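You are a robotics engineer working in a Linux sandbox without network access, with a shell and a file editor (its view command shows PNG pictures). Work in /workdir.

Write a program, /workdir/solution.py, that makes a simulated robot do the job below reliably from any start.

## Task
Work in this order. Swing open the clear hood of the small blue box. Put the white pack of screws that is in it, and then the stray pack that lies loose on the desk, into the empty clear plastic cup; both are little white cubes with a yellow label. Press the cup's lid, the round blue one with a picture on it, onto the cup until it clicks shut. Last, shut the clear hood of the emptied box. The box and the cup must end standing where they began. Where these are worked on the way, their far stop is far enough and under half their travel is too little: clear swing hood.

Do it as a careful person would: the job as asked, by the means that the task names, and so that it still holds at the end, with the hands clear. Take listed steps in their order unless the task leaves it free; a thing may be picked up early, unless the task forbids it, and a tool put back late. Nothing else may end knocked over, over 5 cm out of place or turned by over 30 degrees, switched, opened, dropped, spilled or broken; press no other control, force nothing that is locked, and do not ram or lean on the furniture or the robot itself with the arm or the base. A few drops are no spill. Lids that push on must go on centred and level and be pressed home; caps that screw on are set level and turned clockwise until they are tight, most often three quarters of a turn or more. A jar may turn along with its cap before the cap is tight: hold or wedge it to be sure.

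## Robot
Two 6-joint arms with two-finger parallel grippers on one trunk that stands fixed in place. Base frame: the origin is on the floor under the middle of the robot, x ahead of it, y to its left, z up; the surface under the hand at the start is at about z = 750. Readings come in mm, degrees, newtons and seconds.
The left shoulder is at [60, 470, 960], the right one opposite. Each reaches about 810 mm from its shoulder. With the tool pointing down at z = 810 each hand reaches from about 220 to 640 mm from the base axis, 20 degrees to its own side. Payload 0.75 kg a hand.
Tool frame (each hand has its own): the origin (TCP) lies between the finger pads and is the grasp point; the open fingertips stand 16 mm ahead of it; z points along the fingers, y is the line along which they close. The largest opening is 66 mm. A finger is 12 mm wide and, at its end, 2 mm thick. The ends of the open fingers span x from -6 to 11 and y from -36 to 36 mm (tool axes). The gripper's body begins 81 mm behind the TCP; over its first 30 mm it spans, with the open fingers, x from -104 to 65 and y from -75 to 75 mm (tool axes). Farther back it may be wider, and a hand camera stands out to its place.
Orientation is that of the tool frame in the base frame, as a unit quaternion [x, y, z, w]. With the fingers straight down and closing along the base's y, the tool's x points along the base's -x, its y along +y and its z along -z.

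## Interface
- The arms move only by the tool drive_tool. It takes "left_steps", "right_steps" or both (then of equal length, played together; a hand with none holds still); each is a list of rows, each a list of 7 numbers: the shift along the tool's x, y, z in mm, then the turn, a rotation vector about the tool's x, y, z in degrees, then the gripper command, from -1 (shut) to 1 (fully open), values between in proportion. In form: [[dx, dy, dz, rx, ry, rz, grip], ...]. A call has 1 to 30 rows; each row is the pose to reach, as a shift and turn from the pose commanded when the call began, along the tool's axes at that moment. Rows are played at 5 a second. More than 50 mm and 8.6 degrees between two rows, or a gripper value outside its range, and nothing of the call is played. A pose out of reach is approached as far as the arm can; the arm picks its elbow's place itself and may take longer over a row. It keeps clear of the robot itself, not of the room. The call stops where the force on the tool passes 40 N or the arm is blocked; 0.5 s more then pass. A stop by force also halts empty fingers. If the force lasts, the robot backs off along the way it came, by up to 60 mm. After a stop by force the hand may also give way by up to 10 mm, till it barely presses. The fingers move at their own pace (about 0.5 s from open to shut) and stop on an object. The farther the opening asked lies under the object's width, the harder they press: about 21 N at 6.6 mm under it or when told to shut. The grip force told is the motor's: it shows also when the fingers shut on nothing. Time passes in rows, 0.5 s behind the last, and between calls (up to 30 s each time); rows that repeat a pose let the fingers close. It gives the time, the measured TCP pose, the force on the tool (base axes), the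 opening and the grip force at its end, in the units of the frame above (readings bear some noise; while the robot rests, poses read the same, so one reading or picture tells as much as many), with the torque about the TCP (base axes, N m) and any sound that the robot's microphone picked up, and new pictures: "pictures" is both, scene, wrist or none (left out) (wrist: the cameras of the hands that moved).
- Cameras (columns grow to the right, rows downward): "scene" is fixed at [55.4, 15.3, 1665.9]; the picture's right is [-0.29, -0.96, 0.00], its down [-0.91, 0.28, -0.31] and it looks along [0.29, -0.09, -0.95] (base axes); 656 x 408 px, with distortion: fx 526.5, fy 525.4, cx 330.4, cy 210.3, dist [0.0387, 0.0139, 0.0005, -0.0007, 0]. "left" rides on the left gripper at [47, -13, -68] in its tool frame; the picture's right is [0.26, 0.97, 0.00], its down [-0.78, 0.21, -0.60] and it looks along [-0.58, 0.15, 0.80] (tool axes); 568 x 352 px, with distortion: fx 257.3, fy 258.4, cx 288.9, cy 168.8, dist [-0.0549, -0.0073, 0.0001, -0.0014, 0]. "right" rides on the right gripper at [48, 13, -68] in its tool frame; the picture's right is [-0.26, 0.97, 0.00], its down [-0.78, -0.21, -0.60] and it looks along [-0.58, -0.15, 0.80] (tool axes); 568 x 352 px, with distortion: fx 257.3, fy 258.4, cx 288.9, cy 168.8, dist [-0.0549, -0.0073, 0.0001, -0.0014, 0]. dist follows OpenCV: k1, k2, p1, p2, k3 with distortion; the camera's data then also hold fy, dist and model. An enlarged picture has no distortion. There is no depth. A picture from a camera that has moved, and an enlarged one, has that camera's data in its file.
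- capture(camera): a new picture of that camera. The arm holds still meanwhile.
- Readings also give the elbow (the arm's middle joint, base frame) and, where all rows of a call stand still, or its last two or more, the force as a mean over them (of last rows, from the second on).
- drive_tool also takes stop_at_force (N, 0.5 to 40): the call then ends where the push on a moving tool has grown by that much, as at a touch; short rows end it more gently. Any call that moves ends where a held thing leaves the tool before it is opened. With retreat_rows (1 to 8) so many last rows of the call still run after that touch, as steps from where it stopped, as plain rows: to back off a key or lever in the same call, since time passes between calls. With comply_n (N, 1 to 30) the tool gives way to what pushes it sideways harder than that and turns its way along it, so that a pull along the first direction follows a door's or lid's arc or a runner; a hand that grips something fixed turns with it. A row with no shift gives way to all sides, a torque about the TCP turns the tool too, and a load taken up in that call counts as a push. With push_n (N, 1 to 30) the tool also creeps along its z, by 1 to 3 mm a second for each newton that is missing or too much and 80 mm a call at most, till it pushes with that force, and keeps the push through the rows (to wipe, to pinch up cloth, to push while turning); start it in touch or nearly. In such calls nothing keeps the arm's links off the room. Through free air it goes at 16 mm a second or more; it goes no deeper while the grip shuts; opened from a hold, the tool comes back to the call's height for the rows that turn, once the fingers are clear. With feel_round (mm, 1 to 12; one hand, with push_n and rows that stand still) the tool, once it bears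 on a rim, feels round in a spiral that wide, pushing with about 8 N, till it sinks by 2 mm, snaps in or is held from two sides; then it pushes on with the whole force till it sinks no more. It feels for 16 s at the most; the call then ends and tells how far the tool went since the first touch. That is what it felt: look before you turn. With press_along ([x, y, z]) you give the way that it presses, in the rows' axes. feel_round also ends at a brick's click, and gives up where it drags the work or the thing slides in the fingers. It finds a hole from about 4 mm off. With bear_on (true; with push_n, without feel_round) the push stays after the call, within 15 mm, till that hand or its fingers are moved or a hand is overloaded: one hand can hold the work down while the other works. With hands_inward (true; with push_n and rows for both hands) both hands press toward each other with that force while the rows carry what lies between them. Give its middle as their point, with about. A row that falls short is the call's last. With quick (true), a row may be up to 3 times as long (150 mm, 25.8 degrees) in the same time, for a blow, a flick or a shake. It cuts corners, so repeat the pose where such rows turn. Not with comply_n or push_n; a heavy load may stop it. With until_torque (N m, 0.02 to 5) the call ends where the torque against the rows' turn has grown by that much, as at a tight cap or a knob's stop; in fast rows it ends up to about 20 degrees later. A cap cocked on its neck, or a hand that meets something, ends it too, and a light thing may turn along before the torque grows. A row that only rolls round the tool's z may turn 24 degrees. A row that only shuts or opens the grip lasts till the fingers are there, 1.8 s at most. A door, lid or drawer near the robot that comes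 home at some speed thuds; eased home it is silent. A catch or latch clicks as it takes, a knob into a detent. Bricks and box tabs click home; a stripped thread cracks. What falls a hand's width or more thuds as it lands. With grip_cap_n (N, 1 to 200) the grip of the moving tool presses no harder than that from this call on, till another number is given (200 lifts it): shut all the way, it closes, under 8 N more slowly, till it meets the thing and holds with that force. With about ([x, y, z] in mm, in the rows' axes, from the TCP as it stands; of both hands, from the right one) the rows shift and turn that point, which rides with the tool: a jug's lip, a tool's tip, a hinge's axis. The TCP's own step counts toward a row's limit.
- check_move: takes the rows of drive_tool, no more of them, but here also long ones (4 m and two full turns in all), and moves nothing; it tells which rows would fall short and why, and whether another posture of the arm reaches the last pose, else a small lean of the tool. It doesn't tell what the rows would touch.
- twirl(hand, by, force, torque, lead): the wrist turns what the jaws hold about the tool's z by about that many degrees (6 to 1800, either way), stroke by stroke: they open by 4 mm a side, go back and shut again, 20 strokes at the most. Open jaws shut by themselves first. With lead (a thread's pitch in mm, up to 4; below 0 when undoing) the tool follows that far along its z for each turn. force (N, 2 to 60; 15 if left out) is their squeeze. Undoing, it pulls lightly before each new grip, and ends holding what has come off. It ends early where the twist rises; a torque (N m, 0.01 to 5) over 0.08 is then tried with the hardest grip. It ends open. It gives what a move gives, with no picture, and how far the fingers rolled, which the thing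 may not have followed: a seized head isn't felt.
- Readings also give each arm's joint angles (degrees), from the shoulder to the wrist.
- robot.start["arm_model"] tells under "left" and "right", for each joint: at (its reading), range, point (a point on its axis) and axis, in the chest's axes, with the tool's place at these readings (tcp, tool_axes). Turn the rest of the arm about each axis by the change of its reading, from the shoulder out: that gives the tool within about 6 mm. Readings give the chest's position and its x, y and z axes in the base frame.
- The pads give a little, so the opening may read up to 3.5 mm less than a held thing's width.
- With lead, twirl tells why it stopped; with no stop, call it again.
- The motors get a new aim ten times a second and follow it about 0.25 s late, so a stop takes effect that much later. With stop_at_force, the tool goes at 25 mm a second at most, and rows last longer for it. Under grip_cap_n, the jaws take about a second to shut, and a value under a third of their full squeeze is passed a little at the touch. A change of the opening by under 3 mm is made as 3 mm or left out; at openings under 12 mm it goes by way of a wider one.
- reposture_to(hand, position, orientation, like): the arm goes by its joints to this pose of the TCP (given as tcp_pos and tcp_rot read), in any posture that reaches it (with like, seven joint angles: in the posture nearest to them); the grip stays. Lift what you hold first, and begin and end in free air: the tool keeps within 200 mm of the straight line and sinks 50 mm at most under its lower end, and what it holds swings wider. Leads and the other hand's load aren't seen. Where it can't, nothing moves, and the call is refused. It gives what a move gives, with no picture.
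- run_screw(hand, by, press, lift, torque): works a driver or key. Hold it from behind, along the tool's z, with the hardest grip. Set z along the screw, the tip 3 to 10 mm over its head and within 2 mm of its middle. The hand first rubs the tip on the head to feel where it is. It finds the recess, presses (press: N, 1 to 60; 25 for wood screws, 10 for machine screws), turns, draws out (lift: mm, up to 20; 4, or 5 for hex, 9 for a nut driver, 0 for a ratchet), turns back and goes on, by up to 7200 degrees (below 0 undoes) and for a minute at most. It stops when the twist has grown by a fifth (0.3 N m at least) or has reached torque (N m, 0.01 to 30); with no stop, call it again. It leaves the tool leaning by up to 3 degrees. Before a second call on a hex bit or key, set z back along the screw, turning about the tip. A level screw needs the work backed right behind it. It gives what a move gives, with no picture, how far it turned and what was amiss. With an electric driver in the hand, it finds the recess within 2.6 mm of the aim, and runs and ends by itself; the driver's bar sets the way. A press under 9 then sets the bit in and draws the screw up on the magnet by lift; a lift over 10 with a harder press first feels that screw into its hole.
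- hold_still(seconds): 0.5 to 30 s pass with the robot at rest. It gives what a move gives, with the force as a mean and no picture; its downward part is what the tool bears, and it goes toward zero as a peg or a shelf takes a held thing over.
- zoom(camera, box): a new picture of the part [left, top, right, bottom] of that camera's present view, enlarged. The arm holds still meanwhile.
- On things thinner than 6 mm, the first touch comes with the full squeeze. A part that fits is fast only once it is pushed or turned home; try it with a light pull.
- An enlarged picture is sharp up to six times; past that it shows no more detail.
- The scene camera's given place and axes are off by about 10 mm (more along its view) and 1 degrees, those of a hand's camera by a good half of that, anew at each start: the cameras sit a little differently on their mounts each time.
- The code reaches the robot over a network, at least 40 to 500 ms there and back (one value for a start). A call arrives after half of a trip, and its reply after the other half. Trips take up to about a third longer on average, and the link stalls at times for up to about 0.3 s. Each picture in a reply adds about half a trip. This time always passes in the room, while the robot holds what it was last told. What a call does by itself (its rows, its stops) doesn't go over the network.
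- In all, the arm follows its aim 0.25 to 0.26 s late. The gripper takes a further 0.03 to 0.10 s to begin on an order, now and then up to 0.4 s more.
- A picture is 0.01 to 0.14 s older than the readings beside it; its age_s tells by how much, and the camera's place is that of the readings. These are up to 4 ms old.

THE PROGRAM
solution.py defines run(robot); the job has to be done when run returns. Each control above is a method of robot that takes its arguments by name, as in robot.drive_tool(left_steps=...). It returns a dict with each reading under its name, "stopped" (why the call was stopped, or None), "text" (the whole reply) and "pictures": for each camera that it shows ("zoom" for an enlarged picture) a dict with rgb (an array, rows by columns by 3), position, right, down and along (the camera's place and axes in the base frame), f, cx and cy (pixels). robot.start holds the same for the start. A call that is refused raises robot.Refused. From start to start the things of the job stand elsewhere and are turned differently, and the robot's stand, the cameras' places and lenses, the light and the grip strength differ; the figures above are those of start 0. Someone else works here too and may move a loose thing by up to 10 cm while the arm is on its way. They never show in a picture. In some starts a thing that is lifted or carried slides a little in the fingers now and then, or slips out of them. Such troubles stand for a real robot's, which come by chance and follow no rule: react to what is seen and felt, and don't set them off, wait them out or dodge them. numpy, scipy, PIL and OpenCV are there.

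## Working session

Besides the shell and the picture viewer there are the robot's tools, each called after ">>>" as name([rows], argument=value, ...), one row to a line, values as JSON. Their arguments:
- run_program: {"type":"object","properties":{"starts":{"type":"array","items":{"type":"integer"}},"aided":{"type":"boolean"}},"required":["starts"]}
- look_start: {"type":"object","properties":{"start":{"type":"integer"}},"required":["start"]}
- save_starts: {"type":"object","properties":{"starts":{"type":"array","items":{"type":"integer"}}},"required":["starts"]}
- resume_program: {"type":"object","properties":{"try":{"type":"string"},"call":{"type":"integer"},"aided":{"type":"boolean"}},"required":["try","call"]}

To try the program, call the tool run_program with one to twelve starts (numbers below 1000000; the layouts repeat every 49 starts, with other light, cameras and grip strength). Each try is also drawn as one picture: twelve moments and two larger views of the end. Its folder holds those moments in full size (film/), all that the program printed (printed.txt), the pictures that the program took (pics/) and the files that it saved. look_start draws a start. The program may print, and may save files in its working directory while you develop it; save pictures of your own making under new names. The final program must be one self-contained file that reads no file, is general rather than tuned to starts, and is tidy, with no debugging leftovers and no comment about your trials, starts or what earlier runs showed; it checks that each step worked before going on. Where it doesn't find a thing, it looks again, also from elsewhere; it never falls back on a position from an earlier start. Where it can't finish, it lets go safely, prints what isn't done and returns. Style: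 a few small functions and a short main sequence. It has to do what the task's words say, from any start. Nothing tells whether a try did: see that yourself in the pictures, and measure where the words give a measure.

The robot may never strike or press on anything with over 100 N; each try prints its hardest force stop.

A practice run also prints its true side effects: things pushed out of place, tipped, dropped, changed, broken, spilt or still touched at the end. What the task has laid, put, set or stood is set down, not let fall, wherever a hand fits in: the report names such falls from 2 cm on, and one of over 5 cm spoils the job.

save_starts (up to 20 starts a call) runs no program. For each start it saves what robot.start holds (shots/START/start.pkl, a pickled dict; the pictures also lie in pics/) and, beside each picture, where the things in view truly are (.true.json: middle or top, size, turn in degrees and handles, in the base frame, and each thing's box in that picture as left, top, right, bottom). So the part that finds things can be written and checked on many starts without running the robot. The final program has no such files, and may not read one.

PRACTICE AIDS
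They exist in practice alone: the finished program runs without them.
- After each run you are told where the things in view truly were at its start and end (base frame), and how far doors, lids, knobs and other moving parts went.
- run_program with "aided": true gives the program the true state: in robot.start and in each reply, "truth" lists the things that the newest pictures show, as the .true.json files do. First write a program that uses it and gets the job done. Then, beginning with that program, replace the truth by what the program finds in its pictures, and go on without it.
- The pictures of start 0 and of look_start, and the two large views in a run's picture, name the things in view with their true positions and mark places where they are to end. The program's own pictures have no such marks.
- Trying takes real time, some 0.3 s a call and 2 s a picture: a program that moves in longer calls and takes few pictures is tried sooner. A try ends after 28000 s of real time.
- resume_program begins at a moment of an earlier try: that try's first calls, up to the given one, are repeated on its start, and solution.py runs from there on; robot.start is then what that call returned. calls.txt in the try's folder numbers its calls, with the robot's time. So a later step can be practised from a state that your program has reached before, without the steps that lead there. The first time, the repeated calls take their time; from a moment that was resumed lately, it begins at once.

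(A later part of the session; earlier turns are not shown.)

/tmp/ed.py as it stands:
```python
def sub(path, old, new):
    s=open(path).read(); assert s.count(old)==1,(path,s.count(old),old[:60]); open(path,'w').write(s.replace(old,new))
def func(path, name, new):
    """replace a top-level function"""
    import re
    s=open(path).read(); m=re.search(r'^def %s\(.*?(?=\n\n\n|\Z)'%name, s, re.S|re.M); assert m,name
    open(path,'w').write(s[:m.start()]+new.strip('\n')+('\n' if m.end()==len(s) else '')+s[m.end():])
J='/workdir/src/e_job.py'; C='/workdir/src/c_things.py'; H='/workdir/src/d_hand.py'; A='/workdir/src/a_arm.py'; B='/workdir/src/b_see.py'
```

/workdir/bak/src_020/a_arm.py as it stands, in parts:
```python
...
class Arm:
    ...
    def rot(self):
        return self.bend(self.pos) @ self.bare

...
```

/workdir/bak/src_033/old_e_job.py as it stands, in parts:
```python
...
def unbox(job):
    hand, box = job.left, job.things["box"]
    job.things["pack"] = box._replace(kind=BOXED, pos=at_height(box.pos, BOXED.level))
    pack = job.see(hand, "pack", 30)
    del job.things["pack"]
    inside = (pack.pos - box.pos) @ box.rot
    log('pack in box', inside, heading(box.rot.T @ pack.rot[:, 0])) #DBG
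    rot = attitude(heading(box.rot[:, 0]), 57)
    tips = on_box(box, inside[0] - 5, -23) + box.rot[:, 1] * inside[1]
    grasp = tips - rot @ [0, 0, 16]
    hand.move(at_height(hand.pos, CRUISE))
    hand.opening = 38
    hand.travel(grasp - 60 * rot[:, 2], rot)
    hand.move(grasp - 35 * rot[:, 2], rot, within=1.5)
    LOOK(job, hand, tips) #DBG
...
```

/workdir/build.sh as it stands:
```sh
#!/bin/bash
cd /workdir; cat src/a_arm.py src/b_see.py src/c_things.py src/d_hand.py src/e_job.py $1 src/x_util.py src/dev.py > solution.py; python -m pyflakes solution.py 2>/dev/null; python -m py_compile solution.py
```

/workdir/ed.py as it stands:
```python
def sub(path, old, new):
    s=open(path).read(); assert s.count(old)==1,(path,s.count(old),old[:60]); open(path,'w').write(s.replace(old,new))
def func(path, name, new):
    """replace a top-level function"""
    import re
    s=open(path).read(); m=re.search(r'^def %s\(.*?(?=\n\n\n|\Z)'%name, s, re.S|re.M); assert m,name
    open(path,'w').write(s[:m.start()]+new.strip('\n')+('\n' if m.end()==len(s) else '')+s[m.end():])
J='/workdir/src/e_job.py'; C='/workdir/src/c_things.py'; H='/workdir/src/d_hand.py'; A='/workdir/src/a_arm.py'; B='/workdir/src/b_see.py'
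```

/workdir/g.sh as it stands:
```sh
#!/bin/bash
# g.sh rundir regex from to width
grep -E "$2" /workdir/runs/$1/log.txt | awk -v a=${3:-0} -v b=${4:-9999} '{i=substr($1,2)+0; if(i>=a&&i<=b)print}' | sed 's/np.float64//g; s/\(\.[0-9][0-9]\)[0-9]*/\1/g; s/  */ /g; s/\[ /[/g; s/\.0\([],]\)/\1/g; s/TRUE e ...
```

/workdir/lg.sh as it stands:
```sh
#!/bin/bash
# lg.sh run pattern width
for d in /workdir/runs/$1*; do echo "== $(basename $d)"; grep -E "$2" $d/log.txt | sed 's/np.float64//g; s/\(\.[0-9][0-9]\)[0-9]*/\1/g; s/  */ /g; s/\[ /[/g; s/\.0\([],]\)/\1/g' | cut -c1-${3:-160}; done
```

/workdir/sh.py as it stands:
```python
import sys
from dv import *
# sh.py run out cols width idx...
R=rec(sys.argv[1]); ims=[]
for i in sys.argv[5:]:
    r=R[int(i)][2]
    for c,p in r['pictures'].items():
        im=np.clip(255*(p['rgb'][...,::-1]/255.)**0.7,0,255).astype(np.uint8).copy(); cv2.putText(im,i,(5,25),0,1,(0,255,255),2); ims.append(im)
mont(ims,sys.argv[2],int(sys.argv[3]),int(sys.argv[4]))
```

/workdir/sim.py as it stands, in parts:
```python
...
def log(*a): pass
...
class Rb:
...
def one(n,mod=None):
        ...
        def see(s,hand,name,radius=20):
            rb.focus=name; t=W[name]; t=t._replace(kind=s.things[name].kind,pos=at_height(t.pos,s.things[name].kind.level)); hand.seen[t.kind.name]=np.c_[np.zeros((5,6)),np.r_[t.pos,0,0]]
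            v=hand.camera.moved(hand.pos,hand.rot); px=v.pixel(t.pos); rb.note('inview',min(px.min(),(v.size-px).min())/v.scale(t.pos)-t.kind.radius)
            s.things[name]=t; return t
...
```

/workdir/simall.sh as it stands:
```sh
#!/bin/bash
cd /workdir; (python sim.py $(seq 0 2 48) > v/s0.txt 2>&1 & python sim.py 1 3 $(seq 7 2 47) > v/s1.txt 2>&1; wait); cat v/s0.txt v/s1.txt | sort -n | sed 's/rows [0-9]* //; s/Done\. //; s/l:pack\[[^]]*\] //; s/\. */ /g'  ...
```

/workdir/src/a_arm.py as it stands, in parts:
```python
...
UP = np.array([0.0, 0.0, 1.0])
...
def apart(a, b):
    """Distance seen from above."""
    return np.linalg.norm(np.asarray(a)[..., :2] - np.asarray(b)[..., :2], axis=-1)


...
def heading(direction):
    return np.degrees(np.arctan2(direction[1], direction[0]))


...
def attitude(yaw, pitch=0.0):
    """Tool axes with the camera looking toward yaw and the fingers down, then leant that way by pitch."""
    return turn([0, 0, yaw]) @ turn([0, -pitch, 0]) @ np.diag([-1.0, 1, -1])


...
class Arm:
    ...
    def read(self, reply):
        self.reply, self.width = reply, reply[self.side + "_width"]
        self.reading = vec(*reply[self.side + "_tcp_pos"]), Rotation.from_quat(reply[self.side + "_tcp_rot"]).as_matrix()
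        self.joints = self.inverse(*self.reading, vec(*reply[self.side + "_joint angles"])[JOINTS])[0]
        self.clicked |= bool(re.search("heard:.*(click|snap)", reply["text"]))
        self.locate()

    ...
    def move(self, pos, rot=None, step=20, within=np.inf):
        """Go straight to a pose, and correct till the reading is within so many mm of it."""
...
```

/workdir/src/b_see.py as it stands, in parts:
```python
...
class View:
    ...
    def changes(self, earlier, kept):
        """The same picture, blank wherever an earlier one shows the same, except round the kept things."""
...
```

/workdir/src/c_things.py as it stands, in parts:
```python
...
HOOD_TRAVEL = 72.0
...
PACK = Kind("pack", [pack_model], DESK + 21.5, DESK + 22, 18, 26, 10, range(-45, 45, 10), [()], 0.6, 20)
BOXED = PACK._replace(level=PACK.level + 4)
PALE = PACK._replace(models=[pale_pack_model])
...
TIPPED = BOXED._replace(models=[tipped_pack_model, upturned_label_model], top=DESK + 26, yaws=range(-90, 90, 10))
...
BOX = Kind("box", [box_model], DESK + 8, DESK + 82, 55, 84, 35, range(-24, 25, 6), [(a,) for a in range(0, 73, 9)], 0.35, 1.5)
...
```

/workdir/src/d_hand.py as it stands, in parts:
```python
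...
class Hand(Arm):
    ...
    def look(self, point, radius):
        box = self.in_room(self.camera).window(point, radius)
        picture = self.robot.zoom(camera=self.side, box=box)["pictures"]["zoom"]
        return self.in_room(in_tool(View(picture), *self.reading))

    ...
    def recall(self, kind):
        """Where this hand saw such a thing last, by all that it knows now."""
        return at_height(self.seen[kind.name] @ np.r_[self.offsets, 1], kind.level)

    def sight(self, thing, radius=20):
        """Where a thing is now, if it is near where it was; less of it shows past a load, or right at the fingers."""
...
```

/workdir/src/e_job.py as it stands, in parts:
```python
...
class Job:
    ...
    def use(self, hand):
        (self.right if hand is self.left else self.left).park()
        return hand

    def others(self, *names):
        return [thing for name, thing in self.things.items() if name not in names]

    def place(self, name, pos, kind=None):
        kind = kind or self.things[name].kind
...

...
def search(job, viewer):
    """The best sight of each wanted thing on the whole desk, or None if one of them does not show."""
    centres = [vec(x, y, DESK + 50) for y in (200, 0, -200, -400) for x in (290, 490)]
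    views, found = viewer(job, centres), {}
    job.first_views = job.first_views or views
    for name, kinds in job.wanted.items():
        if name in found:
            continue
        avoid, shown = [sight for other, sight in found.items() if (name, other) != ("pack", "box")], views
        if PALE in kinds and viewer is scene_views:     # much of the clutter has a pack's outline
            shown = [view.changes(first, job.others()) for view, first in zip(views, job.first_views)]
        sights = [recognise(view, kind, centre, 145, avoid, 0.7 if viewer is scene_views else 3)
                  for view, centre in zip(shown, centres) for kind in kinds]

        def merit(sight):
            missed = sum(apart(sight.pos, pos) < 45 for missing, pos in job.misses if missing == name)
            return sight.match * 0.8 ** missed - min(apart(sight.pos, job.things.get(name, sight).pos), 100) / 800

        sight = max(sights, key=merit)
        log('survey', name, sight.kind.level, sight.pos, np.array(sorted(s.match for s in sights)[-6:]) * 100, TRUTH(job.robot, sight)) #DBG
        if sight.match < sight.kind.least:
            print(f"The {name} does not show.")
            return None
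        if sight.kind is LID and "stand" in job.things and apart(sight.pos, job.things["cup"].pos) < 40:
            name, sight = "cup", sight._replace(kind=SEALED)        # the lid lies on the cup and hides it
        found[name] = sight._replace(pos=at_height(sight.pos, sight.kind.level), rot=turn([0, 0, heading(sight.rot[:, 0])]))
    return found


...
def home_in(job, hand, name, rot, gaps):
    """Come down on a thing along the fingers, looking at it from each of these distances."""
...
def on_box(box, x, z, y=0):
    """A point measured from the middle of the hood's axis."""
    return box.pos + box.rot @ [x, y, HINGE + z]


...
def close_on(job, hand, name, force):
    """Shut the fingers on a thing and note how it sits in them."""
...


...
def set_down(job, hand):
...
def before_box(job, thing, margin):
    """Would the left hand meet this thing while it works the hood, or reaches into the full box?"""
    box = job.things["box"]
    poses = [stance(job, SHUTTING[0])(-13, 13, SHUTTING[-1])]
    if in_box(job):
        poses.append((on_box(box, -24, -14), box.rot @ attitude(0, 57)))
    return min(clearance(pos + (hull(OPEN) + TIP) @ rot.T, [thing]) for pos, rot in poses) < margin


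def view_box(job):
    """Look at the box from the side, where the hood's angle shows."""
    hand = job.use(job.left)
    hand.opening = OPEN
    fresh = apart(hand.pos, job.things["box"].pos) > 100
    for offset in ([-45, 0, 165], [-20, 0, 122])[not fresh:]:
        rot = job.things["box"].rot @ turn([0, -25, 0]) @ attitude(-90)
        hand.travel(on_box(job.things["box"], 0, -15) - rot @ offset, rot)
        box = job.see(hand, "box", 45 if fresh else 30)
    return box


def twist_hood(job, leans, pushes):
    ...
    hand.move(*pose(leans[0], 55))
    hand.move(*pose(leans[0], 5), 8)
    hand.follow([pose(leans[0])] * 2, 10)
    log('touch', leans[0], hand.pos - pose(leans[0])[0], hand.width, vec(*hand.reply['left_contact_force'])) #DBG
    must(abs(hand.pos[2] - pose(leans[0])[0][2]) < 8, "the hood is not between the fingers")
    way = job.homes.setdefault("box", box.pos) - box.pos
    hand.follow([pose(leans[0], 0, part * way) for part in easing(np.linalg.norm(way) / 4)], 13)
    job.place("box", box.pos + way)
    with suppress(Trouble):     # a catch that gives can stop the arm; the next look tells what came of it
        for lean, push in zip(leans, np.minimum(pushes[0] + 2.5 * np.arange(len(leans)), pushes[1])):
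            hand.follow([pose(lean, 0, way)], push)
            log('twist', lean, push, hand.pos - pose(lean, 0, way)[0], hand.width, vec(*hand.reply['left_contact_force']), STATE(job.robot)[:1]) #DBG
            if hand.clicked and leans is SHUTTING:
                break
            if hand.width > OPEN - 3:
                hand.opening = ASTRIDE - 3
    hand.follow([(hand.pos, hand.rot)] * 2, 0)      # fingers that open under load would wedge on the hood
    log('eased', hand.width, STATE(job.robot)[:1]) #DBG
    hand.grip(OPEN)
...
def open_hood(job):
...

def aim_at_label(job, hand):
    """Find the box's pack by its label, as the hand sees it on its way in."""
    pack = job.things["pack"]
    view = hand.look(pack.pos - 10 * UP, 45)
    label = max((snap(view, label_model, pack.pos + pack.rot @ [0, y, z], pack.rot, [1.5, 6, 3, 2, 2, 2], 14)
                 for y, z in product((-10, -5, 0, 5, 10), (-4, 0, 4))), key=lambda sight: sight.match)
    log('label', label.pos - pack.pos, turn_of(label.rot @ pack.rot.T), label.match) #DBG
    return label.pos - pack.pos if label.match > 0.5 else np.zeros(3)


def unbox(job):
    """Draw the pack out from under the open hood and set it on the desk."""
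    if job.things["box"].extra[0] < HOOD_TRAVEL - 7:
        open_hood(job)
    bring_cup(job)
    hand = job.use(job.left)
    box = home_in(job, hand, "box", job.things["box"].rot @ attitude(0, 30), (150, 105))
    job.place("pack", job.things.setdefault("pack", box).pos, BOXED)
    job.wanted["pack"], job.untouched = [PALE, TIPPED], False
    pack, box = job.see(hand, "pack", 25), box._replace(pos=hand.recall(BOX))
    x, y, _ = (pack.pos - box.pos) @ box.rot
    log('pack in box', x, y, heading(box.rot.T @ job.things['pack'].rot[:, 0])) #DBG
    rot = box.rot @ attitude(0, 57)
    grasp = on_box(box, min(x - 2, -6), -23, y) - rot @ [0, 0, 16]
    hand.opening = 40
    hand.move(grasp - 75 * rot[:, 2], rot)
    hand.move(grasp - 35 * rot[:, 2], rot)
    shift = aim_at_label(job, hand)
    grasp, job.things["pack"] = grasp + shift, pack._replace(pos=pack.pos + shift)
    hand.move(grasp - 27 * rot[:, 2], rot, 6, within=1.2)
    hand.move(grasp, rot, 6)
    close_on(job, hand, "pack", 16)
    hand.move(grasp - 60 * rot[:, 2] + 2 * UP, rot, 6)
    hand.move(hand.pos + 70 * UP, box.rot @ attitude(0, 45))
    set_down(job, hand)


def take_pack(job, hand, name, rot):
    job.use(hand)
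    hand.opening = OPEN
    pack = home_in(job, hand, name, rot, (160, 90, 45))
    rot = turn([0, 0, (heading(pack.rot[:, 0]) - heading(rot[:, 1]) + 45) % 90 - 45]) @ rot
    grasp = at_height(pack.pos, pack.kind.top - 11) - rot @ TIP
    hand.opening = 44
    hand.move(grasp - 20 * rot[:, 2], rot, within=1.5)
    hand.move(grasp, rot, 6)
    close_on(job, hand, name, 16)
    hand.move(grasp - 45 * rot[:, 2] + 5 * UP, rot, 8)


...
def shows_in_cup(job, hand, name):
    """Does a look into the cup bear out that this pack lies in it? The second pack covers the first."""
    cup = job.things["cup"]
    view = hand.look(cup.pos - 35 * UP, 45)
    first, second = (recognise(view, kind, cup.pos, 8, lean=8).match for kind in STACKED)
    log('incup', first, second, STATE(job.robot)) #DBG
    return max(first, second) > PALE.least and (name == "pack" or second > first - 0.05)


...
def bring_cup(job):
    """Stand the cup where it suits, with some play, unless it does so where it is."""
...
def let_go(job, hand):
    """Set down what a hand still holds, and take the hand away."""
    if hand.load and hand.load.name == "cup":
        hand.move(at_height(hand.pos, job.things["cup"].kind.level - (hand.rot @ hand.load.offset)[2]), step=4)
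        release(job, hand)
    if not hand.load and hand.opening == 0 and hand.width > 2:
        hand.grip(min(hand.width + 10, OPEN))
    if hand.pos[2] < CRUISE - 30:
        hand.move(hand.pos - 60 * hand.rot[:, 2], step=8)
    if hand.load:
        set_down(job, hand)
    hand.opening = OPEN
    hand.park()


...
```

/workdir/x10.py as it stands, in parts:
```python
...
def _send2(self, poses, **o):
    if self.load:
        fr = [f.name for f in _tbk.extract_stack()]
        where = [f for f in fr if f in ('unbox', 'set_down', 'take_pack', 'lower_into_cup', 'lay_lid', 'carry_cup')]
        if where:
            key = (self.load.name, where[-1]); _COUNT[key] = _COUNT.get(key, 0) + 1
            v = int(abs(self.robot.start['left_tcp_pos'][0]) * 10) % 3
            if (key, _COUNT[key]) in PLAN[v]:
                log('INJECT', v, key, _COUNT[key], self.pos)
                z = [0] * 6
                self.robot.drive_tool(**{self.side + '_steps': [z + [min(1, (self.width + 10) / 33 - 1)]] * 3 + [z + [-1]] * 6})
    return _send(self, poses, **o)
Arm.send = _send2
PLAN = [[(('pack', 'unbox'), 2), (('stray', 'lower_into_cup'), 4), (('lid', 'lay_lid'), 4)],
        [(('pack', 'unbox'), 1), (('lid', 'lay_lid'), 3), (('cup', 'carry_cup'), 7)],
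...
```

View /workdir/v/a.png

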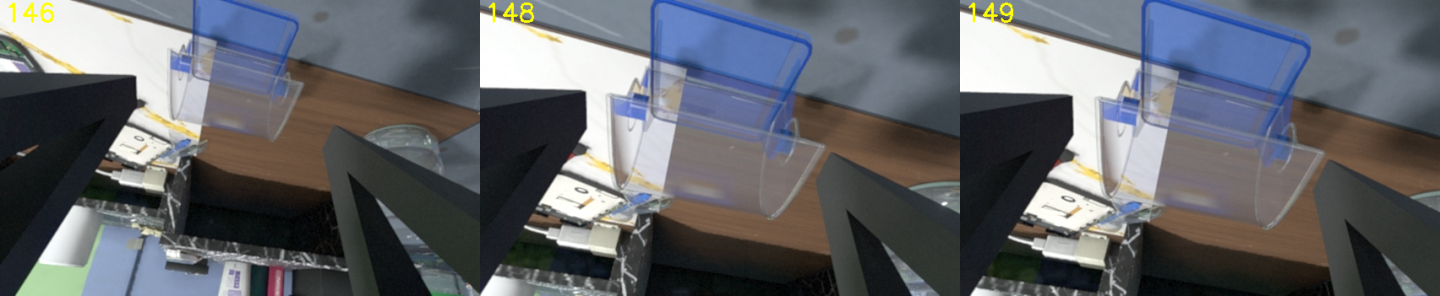

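```bash
cd /workdir; python - <<'E'
exec(open('ed.py').read())
sub(J,'''        if PALE in kinds and viewer is scene_views:     # much of the clutter has a pack's outline
            shown = [view.changes(first, job.others()) for view, first in zip(views, job.first_views)]
''','''        if PALE in kinds and viewer is scene_views:     # much of the clutter has a pack's bare outline
            shown = [view.changes(first, job.others()) for view, first in zip(views, job.first_views)]
        elif PALE in kinds:
            kinds = [PACK]
''')
func(J,'in_box','''
def in_box(job, name):
    """Is a pack in the box, or so close before it that it has to be taken from the front?"""
    if name not in job.things:
        return job.untouched
    x, y, _ = (job.things[name].pos - job.things["box"].pos) @ job.things["box"].rot
    return -75 < x < 35 and abs(y) < 35
''')
sub(J,"    if in_box(job):\n        poses","    if in_box(job, \"pack\"):\n        poses")
sub(J,"    if in_box(job):\n        unbox(job)","    if in_box(job, name):\n        unbox(job, name)")
sub(J,'''def aim_at_label(job, hand):
    """Find the box's pack by its label, as the hand sees it on its way in."""
    pack = job.things["pack"]
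''','''def aim_at_label(hand, pack):
    """How far a pack is from where it was thought to be, by its label as the hand sees it on its way in."""
''')
sub(J,'''def unbox(job):
    """Draw the pack out''','''def unbox(job, name):
    """Draw a pack out''')
sub(J,'''    job.place("pack", job.things.setdefault("pack", box).pos, BOXED)
    job.wanted["pack"], job.untouched = [PALE, TIPPED], False
    pack, box = job.see(hand, "pack", 25), box._replace(pos=hand.recall(BOX))
''','''    pack = job.things.setdefault(name, box)
    job.wanted[name], job.untouched = [PALE, TIPPED], False
    if apart(pack.pos, box.pos) > 35:
        hand.move(pack.pos - 105 * hand.rot[:, 2])
    elif pack.kind is not TIPPED:
        job.place(name, pack.pos, BOXED)
    pack, box = job.see(hand, name, 25), box._replace(pos=hand.recall(BOX))
''')
sub(J,"heading(box.rot.T @ job.things['pack'].rot[:, 0])","heading(box.rot.T @ pack.rot[:, 0])")
sub(J,'''    shift = aim_at_label(job, hand)
    grasp, job.things["pack"] = grasp''','''    shift = aim_at_label(hand, pack)
    grasp, job.things[name] = grasp''')
sub(J,'close_on(job, hand, "pack", 16)','close_on(job, hand, name, 16)')
s=open('x10.py').read()
s=s[:s.index('PLAN = [')]
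s+='''PLAN = [[(('pack', 'unbox'), 2), (('stray', 'lower_into_cup'), 4), (('cup', 'carry_cup'), 7)],
        [(('pack', 'unbox'), 2), (('pack', 'lower_into_cup'), 3), (('cup', 'carry_cup'), 7)],
        [(('pack', 'unbox'), 2), (('stray', 'lower_into_cup'), 3), (('lid', 'lay_lid'), 6)]]
'''
open('x10.py','w').write(s)
E
./build.sh x10.py; python sim.py 0 10 46; ./g.sh 036_start10 "survey" 205 300 130
```

```text
0 cup181r20 l:pack[-130.  -20.] cup113r0late cup107l0late Done. rows 1788 | 
10 cup34r0 l:pack[-130.   -0.] cup34r0back Done. rows 1488 | 
46 cup39r0 l:pack[-170. -360.] l:stray[ -50. -200.] cup38r0late Done. rows 1817 | elbow 41 put_in_cup/move_pack/take_pack; lid 7 sd/set_down/travel; stray 7 sd/set_down/travel
[219] survey box 758.0 [429. 35.3 757.3] [24.5 26.7 29.1 34.5 56.1 56.2] e [-27. 9.3] 72.0
[219] survey lid 757.0 [312.6 -95.6 758.1] [27.5 29.4 63.3 64.2 71.8 72.5] e [10.6 24.4] 
[219] survey cup 839.5 [513.8 -192.8 839.2] [21.2 22.3 22.3 26.8 30.6 35.7] e [214.8 -76.8] 
[251] survey box 758.0 [462. 34.4 758.2] [18.9 31.5 31.8 33.6 42.4 55.5] e [6. 8.4] 72.0
[251] survey lid 866.0 [301.8 -90.4 864.3] [25.1 25.7 28.4 28.9 62.7 64.6] e [-0.2 29.6] 
```

>>> run_program(starts=[11,48,13], aided=true)

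```text
start 11: the program ran to its end; ended at 1223 s after 494 calls; force stops 0; side effects: none; picture: runs/037_start11/film.png
truly, at the start (base frame, mm): clear swing hood middle [468.0, 75.0, 803.0], turned to -0.0 degrees (shut 0.0, open 72.0); sealed pack of screws middle [467.0, 75.0, 765.0], turned -90.0 degrees; clear water cup middle [303.0, 45.0, 795.0], turned 68.0 degrees; sealed pack of screws middle [318.0, -281.0, 761.0], turned -119.0 degrees; blue cup lid middle [430.0, -250.0, 863.0], turned -90.0 degrees; blue bottle cap middle [538.0, 279.0, 1061.0], turned -50.0 degrees; white talc bottle middle [430.0, -250.0, 803.0], turned -90.0 degrees; large water bottle middle [538.0, 279.0, 907.0], turned -50.0 degrees; blue swing-hood box middle [479.0, 75.0, 772.0], turned -90.0 degrees; loudspeaker module middle [534.0, -168.0, 755.0], turned -87.0 degrees; white phone battery middle [583.0, -146.0, 755.0], turned -87.0 degrees; opened grey phone middle [597.0, -145.0, 753.0], turned -87.0 degrees; used tissue wad middle [596.0, -201.0, 753.0]; red precision screwdriver middle [609.0, -46.0, 754.0], turned -131.0 degrees; black main board middle [647.0, -142.0, 755.0], turned -87.0 degrees; steel wristwatch middle [732.0, 63.0, 899.0], turned -62.0 degrees
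truly, at the end (base frame, mm): clear swing hood middle [476.0, 77.0, 797.0], turned to 72.0 degrees (shut 0.0, open 72.0); sealed pack of screws middle [322.0, -68.0, 781.0], turned -135.0 degrees; clear water cup middle [321.0, -69.0, 795.0], turned 58.0 degrees; sealed pack of screws middle [321.0, -68.0, 806.0], turned -56.0 degrees; blue bottle cap middle [538.0, 279.0, 1061.0], turned -50.0 degrees; large water bottle middle [538.0, 279.0, 907.0], turned -50.0 degrees; black head mount plate middle [524.0, -494.0, 758.0], turned -86.0 degrees; short side strap middle [522.0, -459.0, 757.0]; black head strap middle [568.0, -496.0, 759.0]; light blue taped cable middle [536.0, -653.0, 713.0]; blue cup lid middle [430.0, -250.0, 863.0], turned -90.0 degrees; warmer switch middle [487.0, 714.0, 783.0], slid to -0.0 (shut 0.0, open 16.0)
truly, parts that move: clear swing hood turns from 0 (shut) to 72 (open) degrees: -0 at the start, -0 to 72 on the way, 72 at the end; warmer switch slides from 0 (shut) to 16 (open) mm: -0 at the start, -0 to -0 on the way, -0 at the end; watch bracelet end turns from 0 (shut) to 100 (open) degrees: -0 at the start, -0 to -0 on the way, -0 at the end
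Trouble: the box is not where it was
Trouble: the pack has slipped from the fingers
Trouble: the stray is not in the cup
The stray does not show.
Trouble: the stray is not where it was
The stray does not show.
Trouble: the stray is not where it was
Trouble: the stray is not where it was
The stray does not show.
The stray does not show.
Trouble: a thing is not to be seen
The stray does not show.
Trouble: a thing is not to be seen
Not done: put the stray pack into the cup, press the lid onto the cup, bring the cup back, shut the hood, leave the cup where it began

start 48: the program ran to its end; ended at 360 s after 158 calls; force stops 0; side effects: water cup was pushed out of place; picture: runs/037_start48/film.png
truly, at the start (base frame, mm): clear swing hood middle [418.0, 125.0, 803.0], turned to -0.0 degrees (shut 0.0, open 72.0); sealed pack of screws middle [417.0, 125.0, 765.0], turned -90.0 degrees; clear water cup middle [224.0, 47.0, 795.0], turned 128.0 degrees; sealed pack of screws middle [302.0, -123.0, 761.0], turned -113.0 degrees; blue cup lid middle [380.0, -200.0, 863.0], turned -90.0 degrees; blue bottle cap middle [488.0, 329.0, 1061.0], turned -50.0 degrees; white talc bottle middle [380.0, -200.0, 803.0], turned -90.0 degrees; loudspeaker module middle [484.0, -118.0, 755.0], turned -87.0 degrees; white phone battery middle [533.0, -96.0, 755.0], turned -87.0 degrees; large water bottle middle [488.0, 329.0, 907.0], turned -50.0 degrees; opened grey phone middle [547.0, -95.0, 753.0], turned -87.0 degrees; used tissue wad middle [546.0, -151.0, 753.0]; red precision screwdriver middle [559.0, 4.0, 754.0], turned -131.0 degrees; blue swing-hood box middle [429.0, 125.0, 772.0], turned -90.0 degrees; black main board middle [596.0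, -92.0, 755.0], turned -87.0 degrees; green main board middle [566.0, -250.0, 755.0], turned 112.0 degrees
truly, at the end (base frame, mm): clear swing hood middle [422.0, 125.0, 797.0], turned to 72.0 degrees (shut 0.0, open 72.0); sealed pack of screws middle [360.0, 126.0, 763.0], turned -119.0 degrees; clear water cup middle [363.0, -13.0, 795.0], turned 128.0 degrees; sealed pack of screws middle [302.0, -123.0, 761.0], turned -113.0 degrees; blue swing-hood box middle [416.0, 125.0, 772.0], turned -91.0 degrees; red precision screwdriver middle [559.0, 4.0, 754.0], turned -131.0 degrees; large water bottle middle [488.0, 329.0, 907.0], turned -50.0 degrees; loudspeaker module middle [484.0, -118.0, 755.0], turned -87.0 degrees; small black screwdriver middle [604.0, 93.0, 753.0], turned 58.0 degrees; white phone battery middle [533.0, -96.0, 755.0], turned -87.0 degrees; blue pry stick middle [623.0, 65.0, 753.0], turned -120.0 degrees; clear tool bag middle [625.0, 69.0, 755.0]; white talc bottle middle [380.0, -200.0, 803.0], turned -90.0 degrees; white talc bottle cap middle [380.0, -200.0, 855.0], turned -90.0 degrees; blue cup lid middle [380.0, -200.0, 863.0], turned -90.0 degrees; opened grey phone middle [547.0, -95.0, 753.0], turned -87.0 degrees
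truly, parts that move: clear swing hood turns from 0 (shut) to 72 (open) degrees: -0 at the start, -0 to 72 on the way, 72 at the end; watch bracelet end turns from 0 (shut) to 100 (open) degrees: -0 at the start, -0 to -0 on the way, -0 at the end
Trouble: the pack has slipped from the fingers
Trouble: the left arm was stopped: out of reach
Trouble: the left arm was stopped: out of reach
Trouble: the left arm was stopped: out of reach
Trouble: the left arm was stopped: out of reach
Trouble: the left arm was stopped: out of reach
Not done: put the box's pack into the cup, put the stray pack into the cup, press the lid onto the cup, bring the cup back, shut the hood, leave the cup where it began

start 13: the program ran to its end; ended at 972 s after 365 calls; force stops 0; side effects: water cup tipped; water cup was pushed out of place; picture: runs/037_start13/film.png
truly, at the start (base frame, mm): clear swing hood middle [518.0, 75.0, 803.0], turned to -0.0 degrees (shut 0.0, open 72.0); sealed pack of screws middle [517.0, 75.0, 765.0], turned -90.0 degrees; clear water cup middle [424.0, -112.0, 795.0], turned 102.0 degrees; sealed pack of screws middle [320.0, -227.0, 761.0], turned -13.0 degrees; blue cup lid middle [480.0, -250.0, 863.0], turned -90.0 degrees; white talc bottle middle [480.0, -250.0, 803.0], turned -90.0 degrees; blue bottle cap middle [588.0, 279.0, 1061.0], turned -50.0 degrees; blue swing-hood box middle [529.0, 75.0, 772.0], turned -90.0 degrees; large water bottle middle [588.0, 279.0, 907.0], turned -50.0 degrees; loudspeaker module middle [584.0, -168.0, 755.0], turned -87.0 degrees
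truly, at the end (base frame, mm): clear swing hood middle [528.0, 73.0, 797.0], turned to 72.0 degrees (shut 0.0, open 72.0); sealed pack of screws middle [469.0, -96.0, 771.0], turned -16.0 degrees; clear water cup middle [479.0, -96.0, 773.0], turned 90.0 degrees; sealed pack of screws middle [550.0, -125.0, 761.0], turned 179.0 degrees; blue bottle cap middle [588.0, 279.0, 1061.0], turned -50.0 degrees; large water bottle middle [588.0, 279.0, 907.0], turned -50.0 degrees; black head mount plate middle [574.0, -495.0, 758.0], turned -86.0 degrees; short side strap middle [572.0, -459.0, 757.0]; blue cup lid middle [480.0, -250.0, 863.0], turned -90.0 degrees; light blue taped cable middle [586.0, -653.0, 713.0]
truly, parts that move: clear swing hood turns from 0 (shut) to 72 (open) degrees: -0 at the start, -0 to 72 on the way, 72 at the end; watch bracelet end turns from 0 (shut) to 100 (open) degrees: -0 at the start, -0 to -0 on the way, -0 at the end
Trouble: the pack has slipped from the fingers
Trouble: the stray is not in the cup
Trouble: the cup is not where it was
Trouble: the cup is not where it was
The cup does not show.
Trouble: a thing is not to be seen
Trouble: the cup is not where it was
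Trouble: the cup is not where it was
Not done: put the stray pack into the cup, press the lid onto the cup, bring the cup back, shut the hood, leave the cup where it began
```

```bash
cd /workdir; ./lg.sh 037 "INJECT|TROUBLE|SOUND|incup" 230 | sed "s/, ('lid'.*//" | awk '/==/{n=0} {n++} n<11' | cut -c1-200
```

```text
== 037_start11
[19] TROUBLE the box is not where it was [('hood', -0, [472, 75, 788]), ('screws', [467, 75, 765], 0), ('cup', [303, 45, 795], 0), ('screws', [318, -281, 761], 0)
[123] INJECT 0 ('pack', 'unbox') 2 [397.9 77.9 808.5]
[125] TROUBLE the pack has slipped from the fingers [('hood', 72, [462, 77, 788]), ('screws', [401, 77, 761], 0), ('cup', [346, -64, 795], 0), ('screws', [318, -281, 761], 0)
[209] incup 0.86 0.58 [('hood', 72, [462, 77, 788]), ('screws', [346, -63, 782], 7), ('cup', [346, -64, 795], 0), ('screws', [318, -281, 761], 0)
[225] INJECT 0 ('stray', 'lower_into_cup') 4 [333. -60. 942.6]
[229] incup 0.19 0.21 [('hood', 72, [462, 77, 788]), ('screws', [322, -68, 781], 7), ('cup', [321, -69, 795], 0), ('screws', [321, -68, 806], 97)
[229] TROUBLE the stray is not in the cup [('hood', 72, [462, 77, 788]), ('screws', [322, -68, 781], 7), ('cup', [321, -69, 795], 0), ('screws', [321, -68, 806], 97)
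[294] TROUBLE the stray is not where it was [('hood', 72, [462, 77, 788]), ('screws', [322, -68, 781], 7), ('cup', [321, -69, 795], 0), ('screws', [321, -68, 806], 97)
[358] TROUBLE the stray is not where it was [('hood', 72, [462, 77, 788]), ('screws', [322, -68, 781], 7), ('cup', [321, -69, 795], 0), ('screws', [321, -68, 806], 97)
== 037_start13
[89] INJECT 2 ('pack', 'unbox') 2 [450.6 73.5 806.3]
[91] TROUBLE the pack has slipped from the fingers [('hood', 72, [515, 73, 788]), ('screws', [460, 75, 761], 0), ('cup', [424, -112, 795], 0), ('screws', [320, -227, 761], 0)
[178] incup 0.87 0.52 [('hood', 72, [515, 73, 788]), ('screws', [425, -112, 784], 7), ('cup', [425, -112, 795], 0), ('screws', [320, -227, 761], 0)
[192] INJECT 2 ('stray', 'lower_into_cup') 3 [417. -114.3 941.7]
[193] SOUND heard: thud
[196] incup 0.28 0.46 [('hood', 72, [515, 73, 788]), ('screws', [469, -96, 771], 93), ('cup', [479, -96, 773], 85), ('screws', [550, -125, 761], 180)
[196] TROUBLE the stray is not in the cup [('hood', 72, [515, 73, 788]), ('screws', [469, -96, 771], 93), ('cup', [479, -96, 773], 85), ('screws', [550, -125, 761], 180)
[223] TROUBLE the cup is not where it was [('hood', 72, [515, 73, 788]), ('screws', [469, -96, 771], 93), ('cup', [479, -96, 773], 85), ('screws', [550, -125, 761], 180)
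[249] TROUBLE the cup is not where it was [('hood', 72, [515, 73, 788]), ('screws', [469, -96, 771], 93), ('cup', [479, -96, 773], 85), ('screws', [550, -125, 761], 180)
== 037_start48
[110] INJECT 1 ('pack', 'unbox') 2 [335.8 128.1 804.7]
[112] TROUBLE the pack has slipped from the fingers [('hood', 72, [409, 125, 788]), ('screws', [360, 126, 763], 90), ('cup', [363, -13, 795], 0), ('screws', [302, -123, 761], 0)
[153] TROUBLE the left arm was stopped: out of reach [('hood', 72, [409, 125, 788]), ('screws', [360, 126, 763], 90), ('cup', [363, -13, 795], 0), ('screws', [302, -123, 761], 0)
[154] TROUBLE the left arm was stopped: out of reach [('hood', 72, [409, 125, 788]), ('screws', [360, 126, 763], 90), ('cup', [363, -13, 795], 0), ('screws', [302, -123, 761], 0)
[155] TROUBLE the left arm was stopped: out of reach [('hood', 72, [409, 125, 788]), ('screws', [360, 126, 763], 90), ('cup', [363, -13, 795], 0), ('screws', [302, -123, 761], 0)
[156] TROUBLE the left arm was stopped: out of reach [('hood', 72, [409, 125, 788]), ('screws', [360, 126, 763], 90), ('cup', [363, -13, 795], 0), ('screws', [302, -123, 761], 0)
[157] TROUBLE the left arm was stopped: out of reach [('hood', 72, [409, 125, 788]), ('screws', [360, 126, 763], 90), ('cup', [363, -13, 795], 0), ('screws', [302, -123, 761], 0)
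```

```bash
cd /workdir; ./g.sh 037_start11 "survey|sight|->|mount" 0 40 130; ./g.sh 036_start11 "survey|sight|->|mount" 0 22 130;  python sh.py 037_start11 v/a.png 3 480 17 19
```

```text
[15] survey box 758.0 [495. 51.6 757. ] [10.4 11.8 13.7 33.5 41.4 65. ] e [23. -23.4] -0.0
[15] survey lid 866.0 [451.8 -265.2 865.1] [22.6 24.9 46.9 48.8 80.2 80.2] e [21.8 -15.2] 
[15] survey cup 839.5 [327.9 22.3 839.4] [19.3 23.6 28.9 29.1 35.3 72.5] e [24.9 -22.7] 
[15] survey stray 771.5 [344. -297.6 772.1] [32.4 38.2 38.7 40.8 85.8 87.1] e [26. -16.6] 
[18] left mount 5 [9.5 -7.6 -6.2] 0.78
[19] left sight box [472.8 83.8 756.6] [0.8 4.1 0.5] [0.5] 0.2
[31] survey box 758.0 [495.1 51.6 757. ] [9.1 12.5 13.6 33.4 41.4 64.6] e [23.1 -23.4] -0.0
[31] survey lid 866.0 [451.8 -265.2 865.2] [23.2 24.9 47.1 48.6 80.3 80.3] e [21.8 -15.2] 
[31] survey cup 839.5 [327.9 22.3 839.5] [15.2 19.6 28.3 28.6 38.3 72.8] e [24.9 -22.7] 
[31] survey stray 771.5 [344. -297.6 772.2] [49.6 49.8 74.3 75.6 98.1 98.5] e [26. -16.6] 
[34] left mount 7 [9.5 -7.5 -5.8] 0.78
[35] left sight box [473.1 91.2 755.5] [2.5 3.2 1. ] [0.7] 0.44
[35] -> [480.6 81.4 758. ] off [0. 0.1 -0.1 -0.6 -1.8 1.6] e [8.6 6.4] -0.0
[37] left sight box [481.7 81.2 757.6] [0.6 1.2 1.6] [1.5] 0.61
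[37] -> [484.9 77.4 758. ] off [0. 0.2 0. -1. -2.8 1.6] e [12.9 2.4] -0.0
[15] survey box 758.0 [495. 51.6 757. ] [10.4 12. 13.8 33.4 41.4 65. ] e [23. -23.4] -0.0
[15] survey lid 866.0 [451.8 -265.2 865.1] [22.6 24.9 46.9 48.8 80.2 80.2] e [21.8 -15.2] 
[15] survey cup 839.5 [327.9 22.3 839.4] [19.4 23.7 28.8 29.1 35.5 72.5] e [24.9 -22.7] 
[15] survey stray 771.5 [344. -297.6 772.1] [32.4 38.2 38.8 40.9 85.8 87.1] e [26. -16.6] 
[18] left mount 5 [9.4 -8. -6. ] 0.78
[19] left sight box [473.6 91.4 755.2] [2.6 3.1 1.1] [0.6] 0.44
[19] -> [481.2 81.3 758. ] off [0. 0.1 -0.1 -0.6 -1.8 1.7] e [9.2 6.3] -0.0
[21] left sight box [482.3 81. 757.7] [0.4 1.1 1.7] [1.5] 0.61
[21] -> [485.3 77. 758. ] off [-0. 0.2 0. -1. -2.8 1.7] e [13.3 2. ] -0.0
```

View /workdir/v/a.png

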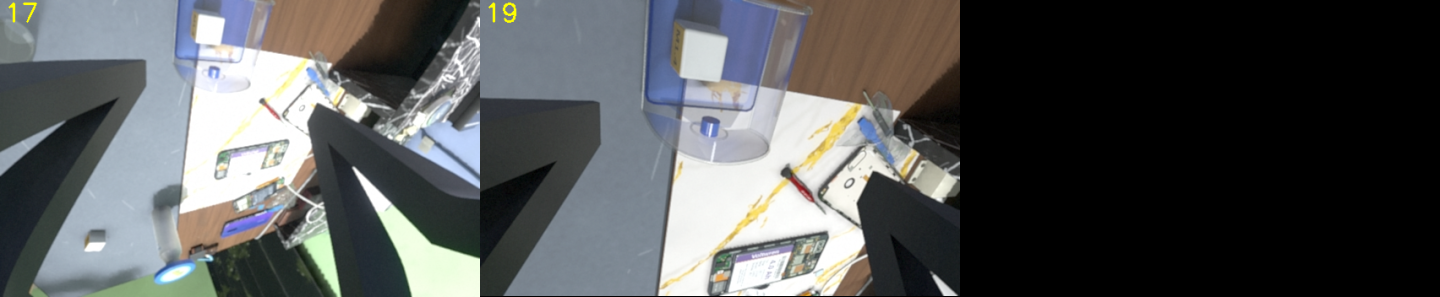

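```bash
cd /workdir; python - <<'E'
exec(open('ed.py').read())
sub(J,'[-45, 0, 165]','[-62, 0, 180]')
s=open(J).read()
a=s.index('def unbox(job, name):'); b=s.index('def take_pack(')
s=s[:a]+'''def draw_out(job, hand, name):
    """Reach in under the open hood, over the tray's rim, and draw the pack out."""
    box = home_in(job, hand, "box", job.things["box"].rot @ attitude(0, 30), (150, 105))
    if job.things.setdefault(name, box).kind is not TIPPED:
        job.place(name, job.things[name].pos, BOXED)
    job.wanted[name], job.untouched = [PALE, TIPPED], False
    pack, box = job.see(hand, name, 25), box._replace(pos=hand.recall(BOX))
    x, y, _ = (pack.pos - box.pos) @ box.rot
    log('pack in box', x, y, heading(box.rot.T @ pack.rot[:, 0])) #DBG
    rot = box.rot @ attitude(0, 57)
    grasp = on_box(box, min(x - 2, -6), -23, y) - rot @ [0, 0, 16]
    hand.opening = 40
    hand.move(grasp - 75 * rot[:, 2], rot)
    hand.move(grasp - 35 * rot[:, 2], rot)
    shift = aim_at_label(hand, pack)
    grasp, job.things[name] = grasp + shift, pack._replace(pos=pack.pos + shift)
    hand.move(grasp - 27 * rot[:, 2], rot, 6, within=1.2)
    hand.move(grasp, rot, 6)
    close_on(job, hand, name, 16)
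    hand.move(grasp - 60 * rot[:, 2] + 2 * UP, rot, 6)
    hand.move(hand.pos + 70 * UP, box.rot @ attitude(0, 45))


def unbox(job, name):
    """Take a pack from the box's front with the left hand, and set it on the desk for the right one."""
    if job.things["box"].extra[0] < HOOD_TRAVEL - 7:
        open_hood(job)
    bring_cup(job)
    hand, box = job.use(job.left), job.things["box"]
    if apart(job.things.get(name, box).pos, box.pos) < 40:
        draw_out(job, hand, name)
    else:
        take_pack(job, hand, name, box.rot @ attitude(0, 30))
    set_down(job, hand)


'''+s[b:]
open(J,'w').write(s)
sub(J,'''    cup = job.things["cup"]
    view = hand.look(cup.pos - 35 * UP, 45)''','''    cup = job.things["cup"] = hand.sight(job.things["cup"], 35) or job.things["cup"]
    view = hand.look(cup.pos - 35 * UP, 45)''')
sub(J,'''        hand.move(hand.pos - 60 * hand.rot[:, 2], step=8)
    if hand.load:''','''        with suppress(Trouble):
            hand.move(hand.pos - 60 * hand.rot[:, 2], step=8)
    if hand.load:''')
s=open('x10.py').read()
s=s[:s.index('PLAN = [')].replace("'unbox', ","'draw_out', ")
s+='''PLAN = [[(('pack', 'draw_out'), 2), (('stray', 'lower_into_cup'), 5)],
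        [(('pack', 'draw_out'), 2), (('cup', 'carry_cup'), 7)],
        [(('pack', 'draw_out'), 1), (('lid', 'lay_lid'), 6)]]
'''
open('x10.py','w').write(s)
E
./build.sh x10.py; ./simall.sh | grep '| .'
```

```text
2 cup60r10 r:stray[-150 -380 ] cup60r10late | jump -18 hi/home_in/travel
3 | elbow 38 shut_cup/lay/lay_lid
6 | elbow 40 put/put_in_cup/take_pack
11 cup110r0 cup109r0late | elbow 42 put/put_in_cup/take_pack
22 cup102r10 cup102r10late | elbow 38 put/put_in_cup/take_pack
26 cup143l0 cup143l0late | elbow 39 return_cup/cc/carry_cup
31 cup168l10 cup168l10late | elbow 42 bring_cup/cc/carry_cup
33 cup57l0 cup57l0late | elbow 39 return_cup/cc/carry_cup; stray 4 release/grip/grip
36 cup68r0 r:stray[-170 -340 ] cup68r0late | elbow 37 cc/carry_cup/release
38 cup188l10 cup200r0 r:stray[-130 -240 ] cup200r0late cup187l20late | elbow 41 bring_cup/cc/carry_cup
39 cup74l0 cup74l0late | elbow 42 put/put_in_cup/take_pack
41 cup113l0 cup113l0late | lid 7 put/put_in_cup/take_pack
44 cup115r20 cup115r20late | elbow 38 put/put_in_cup/take_pack
46 cup39r0 l:stray[ -50 -200 ] cup38r0late | elbow 41 put_in_cup/move_pack/take_pack; lid 7 sd/set_down/travel; stray 7 sd/set_down/travel
```

>>> run_program(starts=[11,48,13], aided=true)

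```text
start 11: the program ran to its end; ended at 1035 s after 448 calls; force stops 0; side effects: none; picture: runs/038_start11/film.png
truly, at the start (base frame, mm): clear swing hood middle [468.0, 75.0, 803.0], turned to -0.0 degrees (shut 0.0, open 72.0); sealed pack of screws middle [467.0, 75.0, 765.0], turned -90.0 degrees; clear water cup middle [303.0, 45.0, 795.0], turned 68.0 degrees; sealed pack of screws middle [318.0, -281.0, 761.0], turned -119.0 degrees; blue cup lid middle [430.0, -250.0, 863.0], turned -90.0 degrees; blue bottle cap middle [538.0, 279.0, 1061.0], turned -50.0 degrees; white talc bottle middle [430.0, -250.0, 803.0], turned -90.0 degrees; large water bottle middle [538.0, 279.0, 907.0], turned -50.0 degrees; blue swing-hood box middle [479.0, 75.0, 772.0], turned -90.0 degrees; loudspeaker module middle [534.0, -168.0, 755.0], turned -87.0 degrees; white phone battery middle [583.0, -146.0, 755.0], turned -87.0 degrees; opened grey phone middle [597.0, -145.0, 753.0], turned -87.0 degrees; used tissue wad middle [596.0, -201.0, 753.0]; red precision screwdriver middle [609.0, -46.0, 754.0], turned -131.0 degrees; black main board middle [647.0, -142.0, 755.0], turned -87.0 degrees; steel wristwatch middle [732.0, 63.0, 899.0], turned -62.0 degrees
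truly, at the end (base frame, mm): clear swing hood middle [466.0, 72.0, 803.0], turned to -0.0 degrees (shut 0.0, open 72.0); clear water cup middle [304.0, 45.0, 795.0], turned 85.0 degrees; blue bottle cap middle [538.0, 279.0, 1061.0], turned -50.0 degrees; large water bottle middle [538.0, 279.0, 907.0], turned -50.0 degrees; black head mount plate middle [524.0, -494.0, 758.0], turned -86.0 degrees; short side strap middle [522.0, -459.0, 757.0]; light blue taped cable middle [536.0, -653.0, 713.0]; white talc bottle cap middle [430.0, -250.0, 855.0], turned -90.0 degrees; warmer switch middle [487.0, 714.0, 783.0], slid to -0.0 (shut 0.0, open 16.0); blue cup lid middle [304.0, 45.0, 840.0], turned -59.0 degrees
truly, parts that move: clear swing hood turns from 0 (shut) to 72 (open) degrees: -0 at the start, -0 to 72 on the way, -0 at the end; warmer switch slides from 0 (shut) to 16 (open) mm: -0 at the start, -0 to -0 on the way, -0 at the end; watch bracelet end turns from 0 (shut) to 100 (open) degrees: -0 at the start, -0 to -0 on the way, -0 at the end
Trouble: the box is not where it was
Trouble: the box is not where it was
Trouble: the box is not where it was
Trouble: the pack has slipped from the fingers
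Trouble: the pack is not in the fingers
Done.

start 48: the program ran to its end; ended at 807 s after 384 calls; force stops 0; side effects: none; picture: runs/038_start48/film.png
truly, at the start (base frame, mm): clear swing hood middle [418.0, 125.0, 803.0], turned to -0.0 degrees (shut 0.0, open 72.0); sealed pack of screws middle [417.0, 125.0, 765.0], turned -90.0 degrees; clear water cup middle [224.0, 47.0, 795.0], turned 128.0 degrees; sealed pack of screws middle [302.0, -123.0, 761.0], turned -113.0 degrees; blue cup lid middle [380.0, -200.0, 863.0], turned -90.0 degrees; blue bottle cap middle [488.0, 329.0, 1061.0], turned -50.0 degrees; white talc bottle middle [380.0, -200.0, 803.0], turned -90.0 degrees; loudspeaker module middle [484.0, -118.0, 755.0], turned -87.0 degrees; white phone battery middle [533.0, -96.0, 755.0], turned -87.0 degrees; large water bottle middle [488.0, 329.0, 907.0], turned -50.0 degrees; opened grey phone middle [547.0, -95.0, 753.0], turned -87.0 degrees; used tissue wad middle [546.0, -151.0, 753.0]; red precision screwdriver middle [559.0, 4.0, 754.0], turned -131.0 degrees; blue swing-hood box middle [429.0, 125.0, 772.0], turned -90.0 degrees; black main board middle [596.0, -92.0, 755.0], turned -87.0 degrees; green main board middle [566.0, -250.0, 755.0], turned 112.0 degrees
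truly, at the end (base frame, mm): clear swing hood middle [417.0, 122.0, 803.0], turned to -0.0 degrees (shut 0.0, open 72.0); clear water cup middle [225.0, 39.0, 795.0], turned 120.0 degrees; sealed pack of screws middle [226.0, 42.0, 802.0], turned -32.0 degrees; large water bottle middle [488.0, 329.0, 907.0], turned -50.0 degrees; black head mount plate middle [474.0, -445.0, 758.0], turned -86.0 degrees; light blue taped cable middle [486.0, -603.0, 713.0]; short side strap middle [472.0, -409.0, 757.0]; black head strap middle [518.0, -447.0, 759.0]; blue cup lid middle [225.0, 39.0, 840.0], turned -87.0 degrees
truly, parts that move: clear swing hood turns from 0 (shut) to 72 (open) degrees: -0 at the start, -0 to 72 on the way, -0 at the end; watch bracelet end turns from 0 (shut) to 100 (open) degrees: -0 at the start, -0 to -0 on the way, -0 at the end; warmer switch slides from 0 (shut) to 16 (open) mm: -0 at the start, -0 to -0 on the way, -0 at the end
Trouble: the pack has slipped from the fingers
Trouble: the pack is not in the fingers
Done.

start 13: the program ran to its end; ended at 729 s after 319 calls; force stops 0; side effects: none; picture: runs/038_start13/film.png
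truly, at the start (base frame, mm): clear swing hood middle [518.0, 75.0, 803.0], turned to -0.0 degrees (shut 0.0, open 72.0); sealed pack of screws middle [517.0, 75.0, 765.0], turned -90.0 degrees; clear water cup middle [424.0, -112.0, 795.0], turned 102.0 degrees; sealed pack of screws middle [320.0, -227.0, 761.0], turned -13.0 degrees; blue cup lid middle [480.0, -250.0, 863.0], turned -90.0 degrees; white talc bottle middle [480.0, -250.0, 803.0], turned -90.0 degrees; blue bottle cap middle [588.0, 279.0, 1061.0], turned -50.0 degrees; blue swing-hood box middle [529.0, 75.0, 772.0], turned -90.0 degrees; large water bottle middle [588.0, 279.0, 907.0], turned -50.0 degrees; loudspeaker module middle [584.0, -168.0, 755.0], turned -87.0 degrees
truly, at the end (base frame, mm): clear swing hood middle [517.0, 77.0, 803.0], turned to 0.0 degrees (shut 0.0, open 72.0); clear water cup middle [427.0, -115.0, 795.0], turned 103.0 degrees; blue bottle cap middle [588.0, 279.0, 1061.0], turned -50.0 degrees; large water bottle middle [588.0, 279.0, 907.0], turned -50.0 degrees; black head mount plate middle [574.0, -495.0, 758.0], turned -86.0 degrees; short side strap middle [572.0, -459.0, 757.0]; white talc bottle cap middle [480.0, -250.0, 855.0], turned -90.0 degrees
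truly, parts that move: clear swing hood turns from 0 (shut) to 72 (open) degrees: -0 at the start, -0 to 72 on the way, 0 at the end; watch bracelet end turns from 0 (shut) to 100 (open) degrees: -0 at the start, -0 to -0 on the way, -0 at the end
Trouble: the lid has slipped from the fingers
Done.
```

```bash
cd /workdir; ./g.sh 038_start11 "survey box|sight box|->.*-0$|mount|TROUBLE" 0 100 130; python sh.py 038_start11 v/a.png 3 480 17 19
```

```text
[15] survey box 758.0 [495. 51.6 757. ] [10.6 11.9 13.6 33.4 41.4 65. ] e [23. -23.4] -0.0
[18] left mount 5 [9.5 -7.9 -6.1] 0.78
[19] left sight box [491.5 81.1 758.9] [5.1 3.4 4.7] [41.6] 0.28
[19] TROUBLE the box is not where it was [('hood', -0, [472, 75, 788]), ('screws', [467, 75, 765], 0), ('cup', [303, 45, 795], 0),
[31] survey box 758.0 [495.1 51.6 757. ] [9. 10.6 13.6 33.4 41.4 64.6] e [23.1 -23.4] -0.0
[34] left mount 7 [9.4 -7.4 -5.7] 0.78
[35] left sight box [491.9 81.4 759.4] [-4.7 2.3 -0.7] [46.5] 0.31
[35] TROUBLE the box is not where it was [('hood', -0, [472, 75, 788]), ('screws', [467, 75, 765], 0), ('cup', [303, 45, 795], 0),
[47] survey box 758.0 [495. 51.6 757.1] [11.7 11.7 11.8 33.6 41.3 65. ] e [23. -23.4] -0.0
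[51] left sight box [491.2 81.2 758.7] [-3.1 1.6 -0.8] [41.8] 0.32
[51] TROUBLE the box is not where it was [('hood', -0, [472, 75, 788]), ('screws', [467, 75, 765], 0), ('cup', [303, 45, 795], 0),
[74] right mount 5 [1.7 3.3 -5.2] 0.79
[78] right mount 7 [2.5 3.8 -5.1] 0.78
[86] survey box 758.0 [465. 88.6 756.8] [20.5 22.1 28.6 46.6 47.7 56.2] e [-7. 13.6] -0.0
[93] left sight box [473. 93.3 753.3] [2.2 3. 0.8] [0.9] 0.65
[96] left sight box [481. 83.1 757.7] [0.8 1.3 1.5] [1.4] 0.62
```

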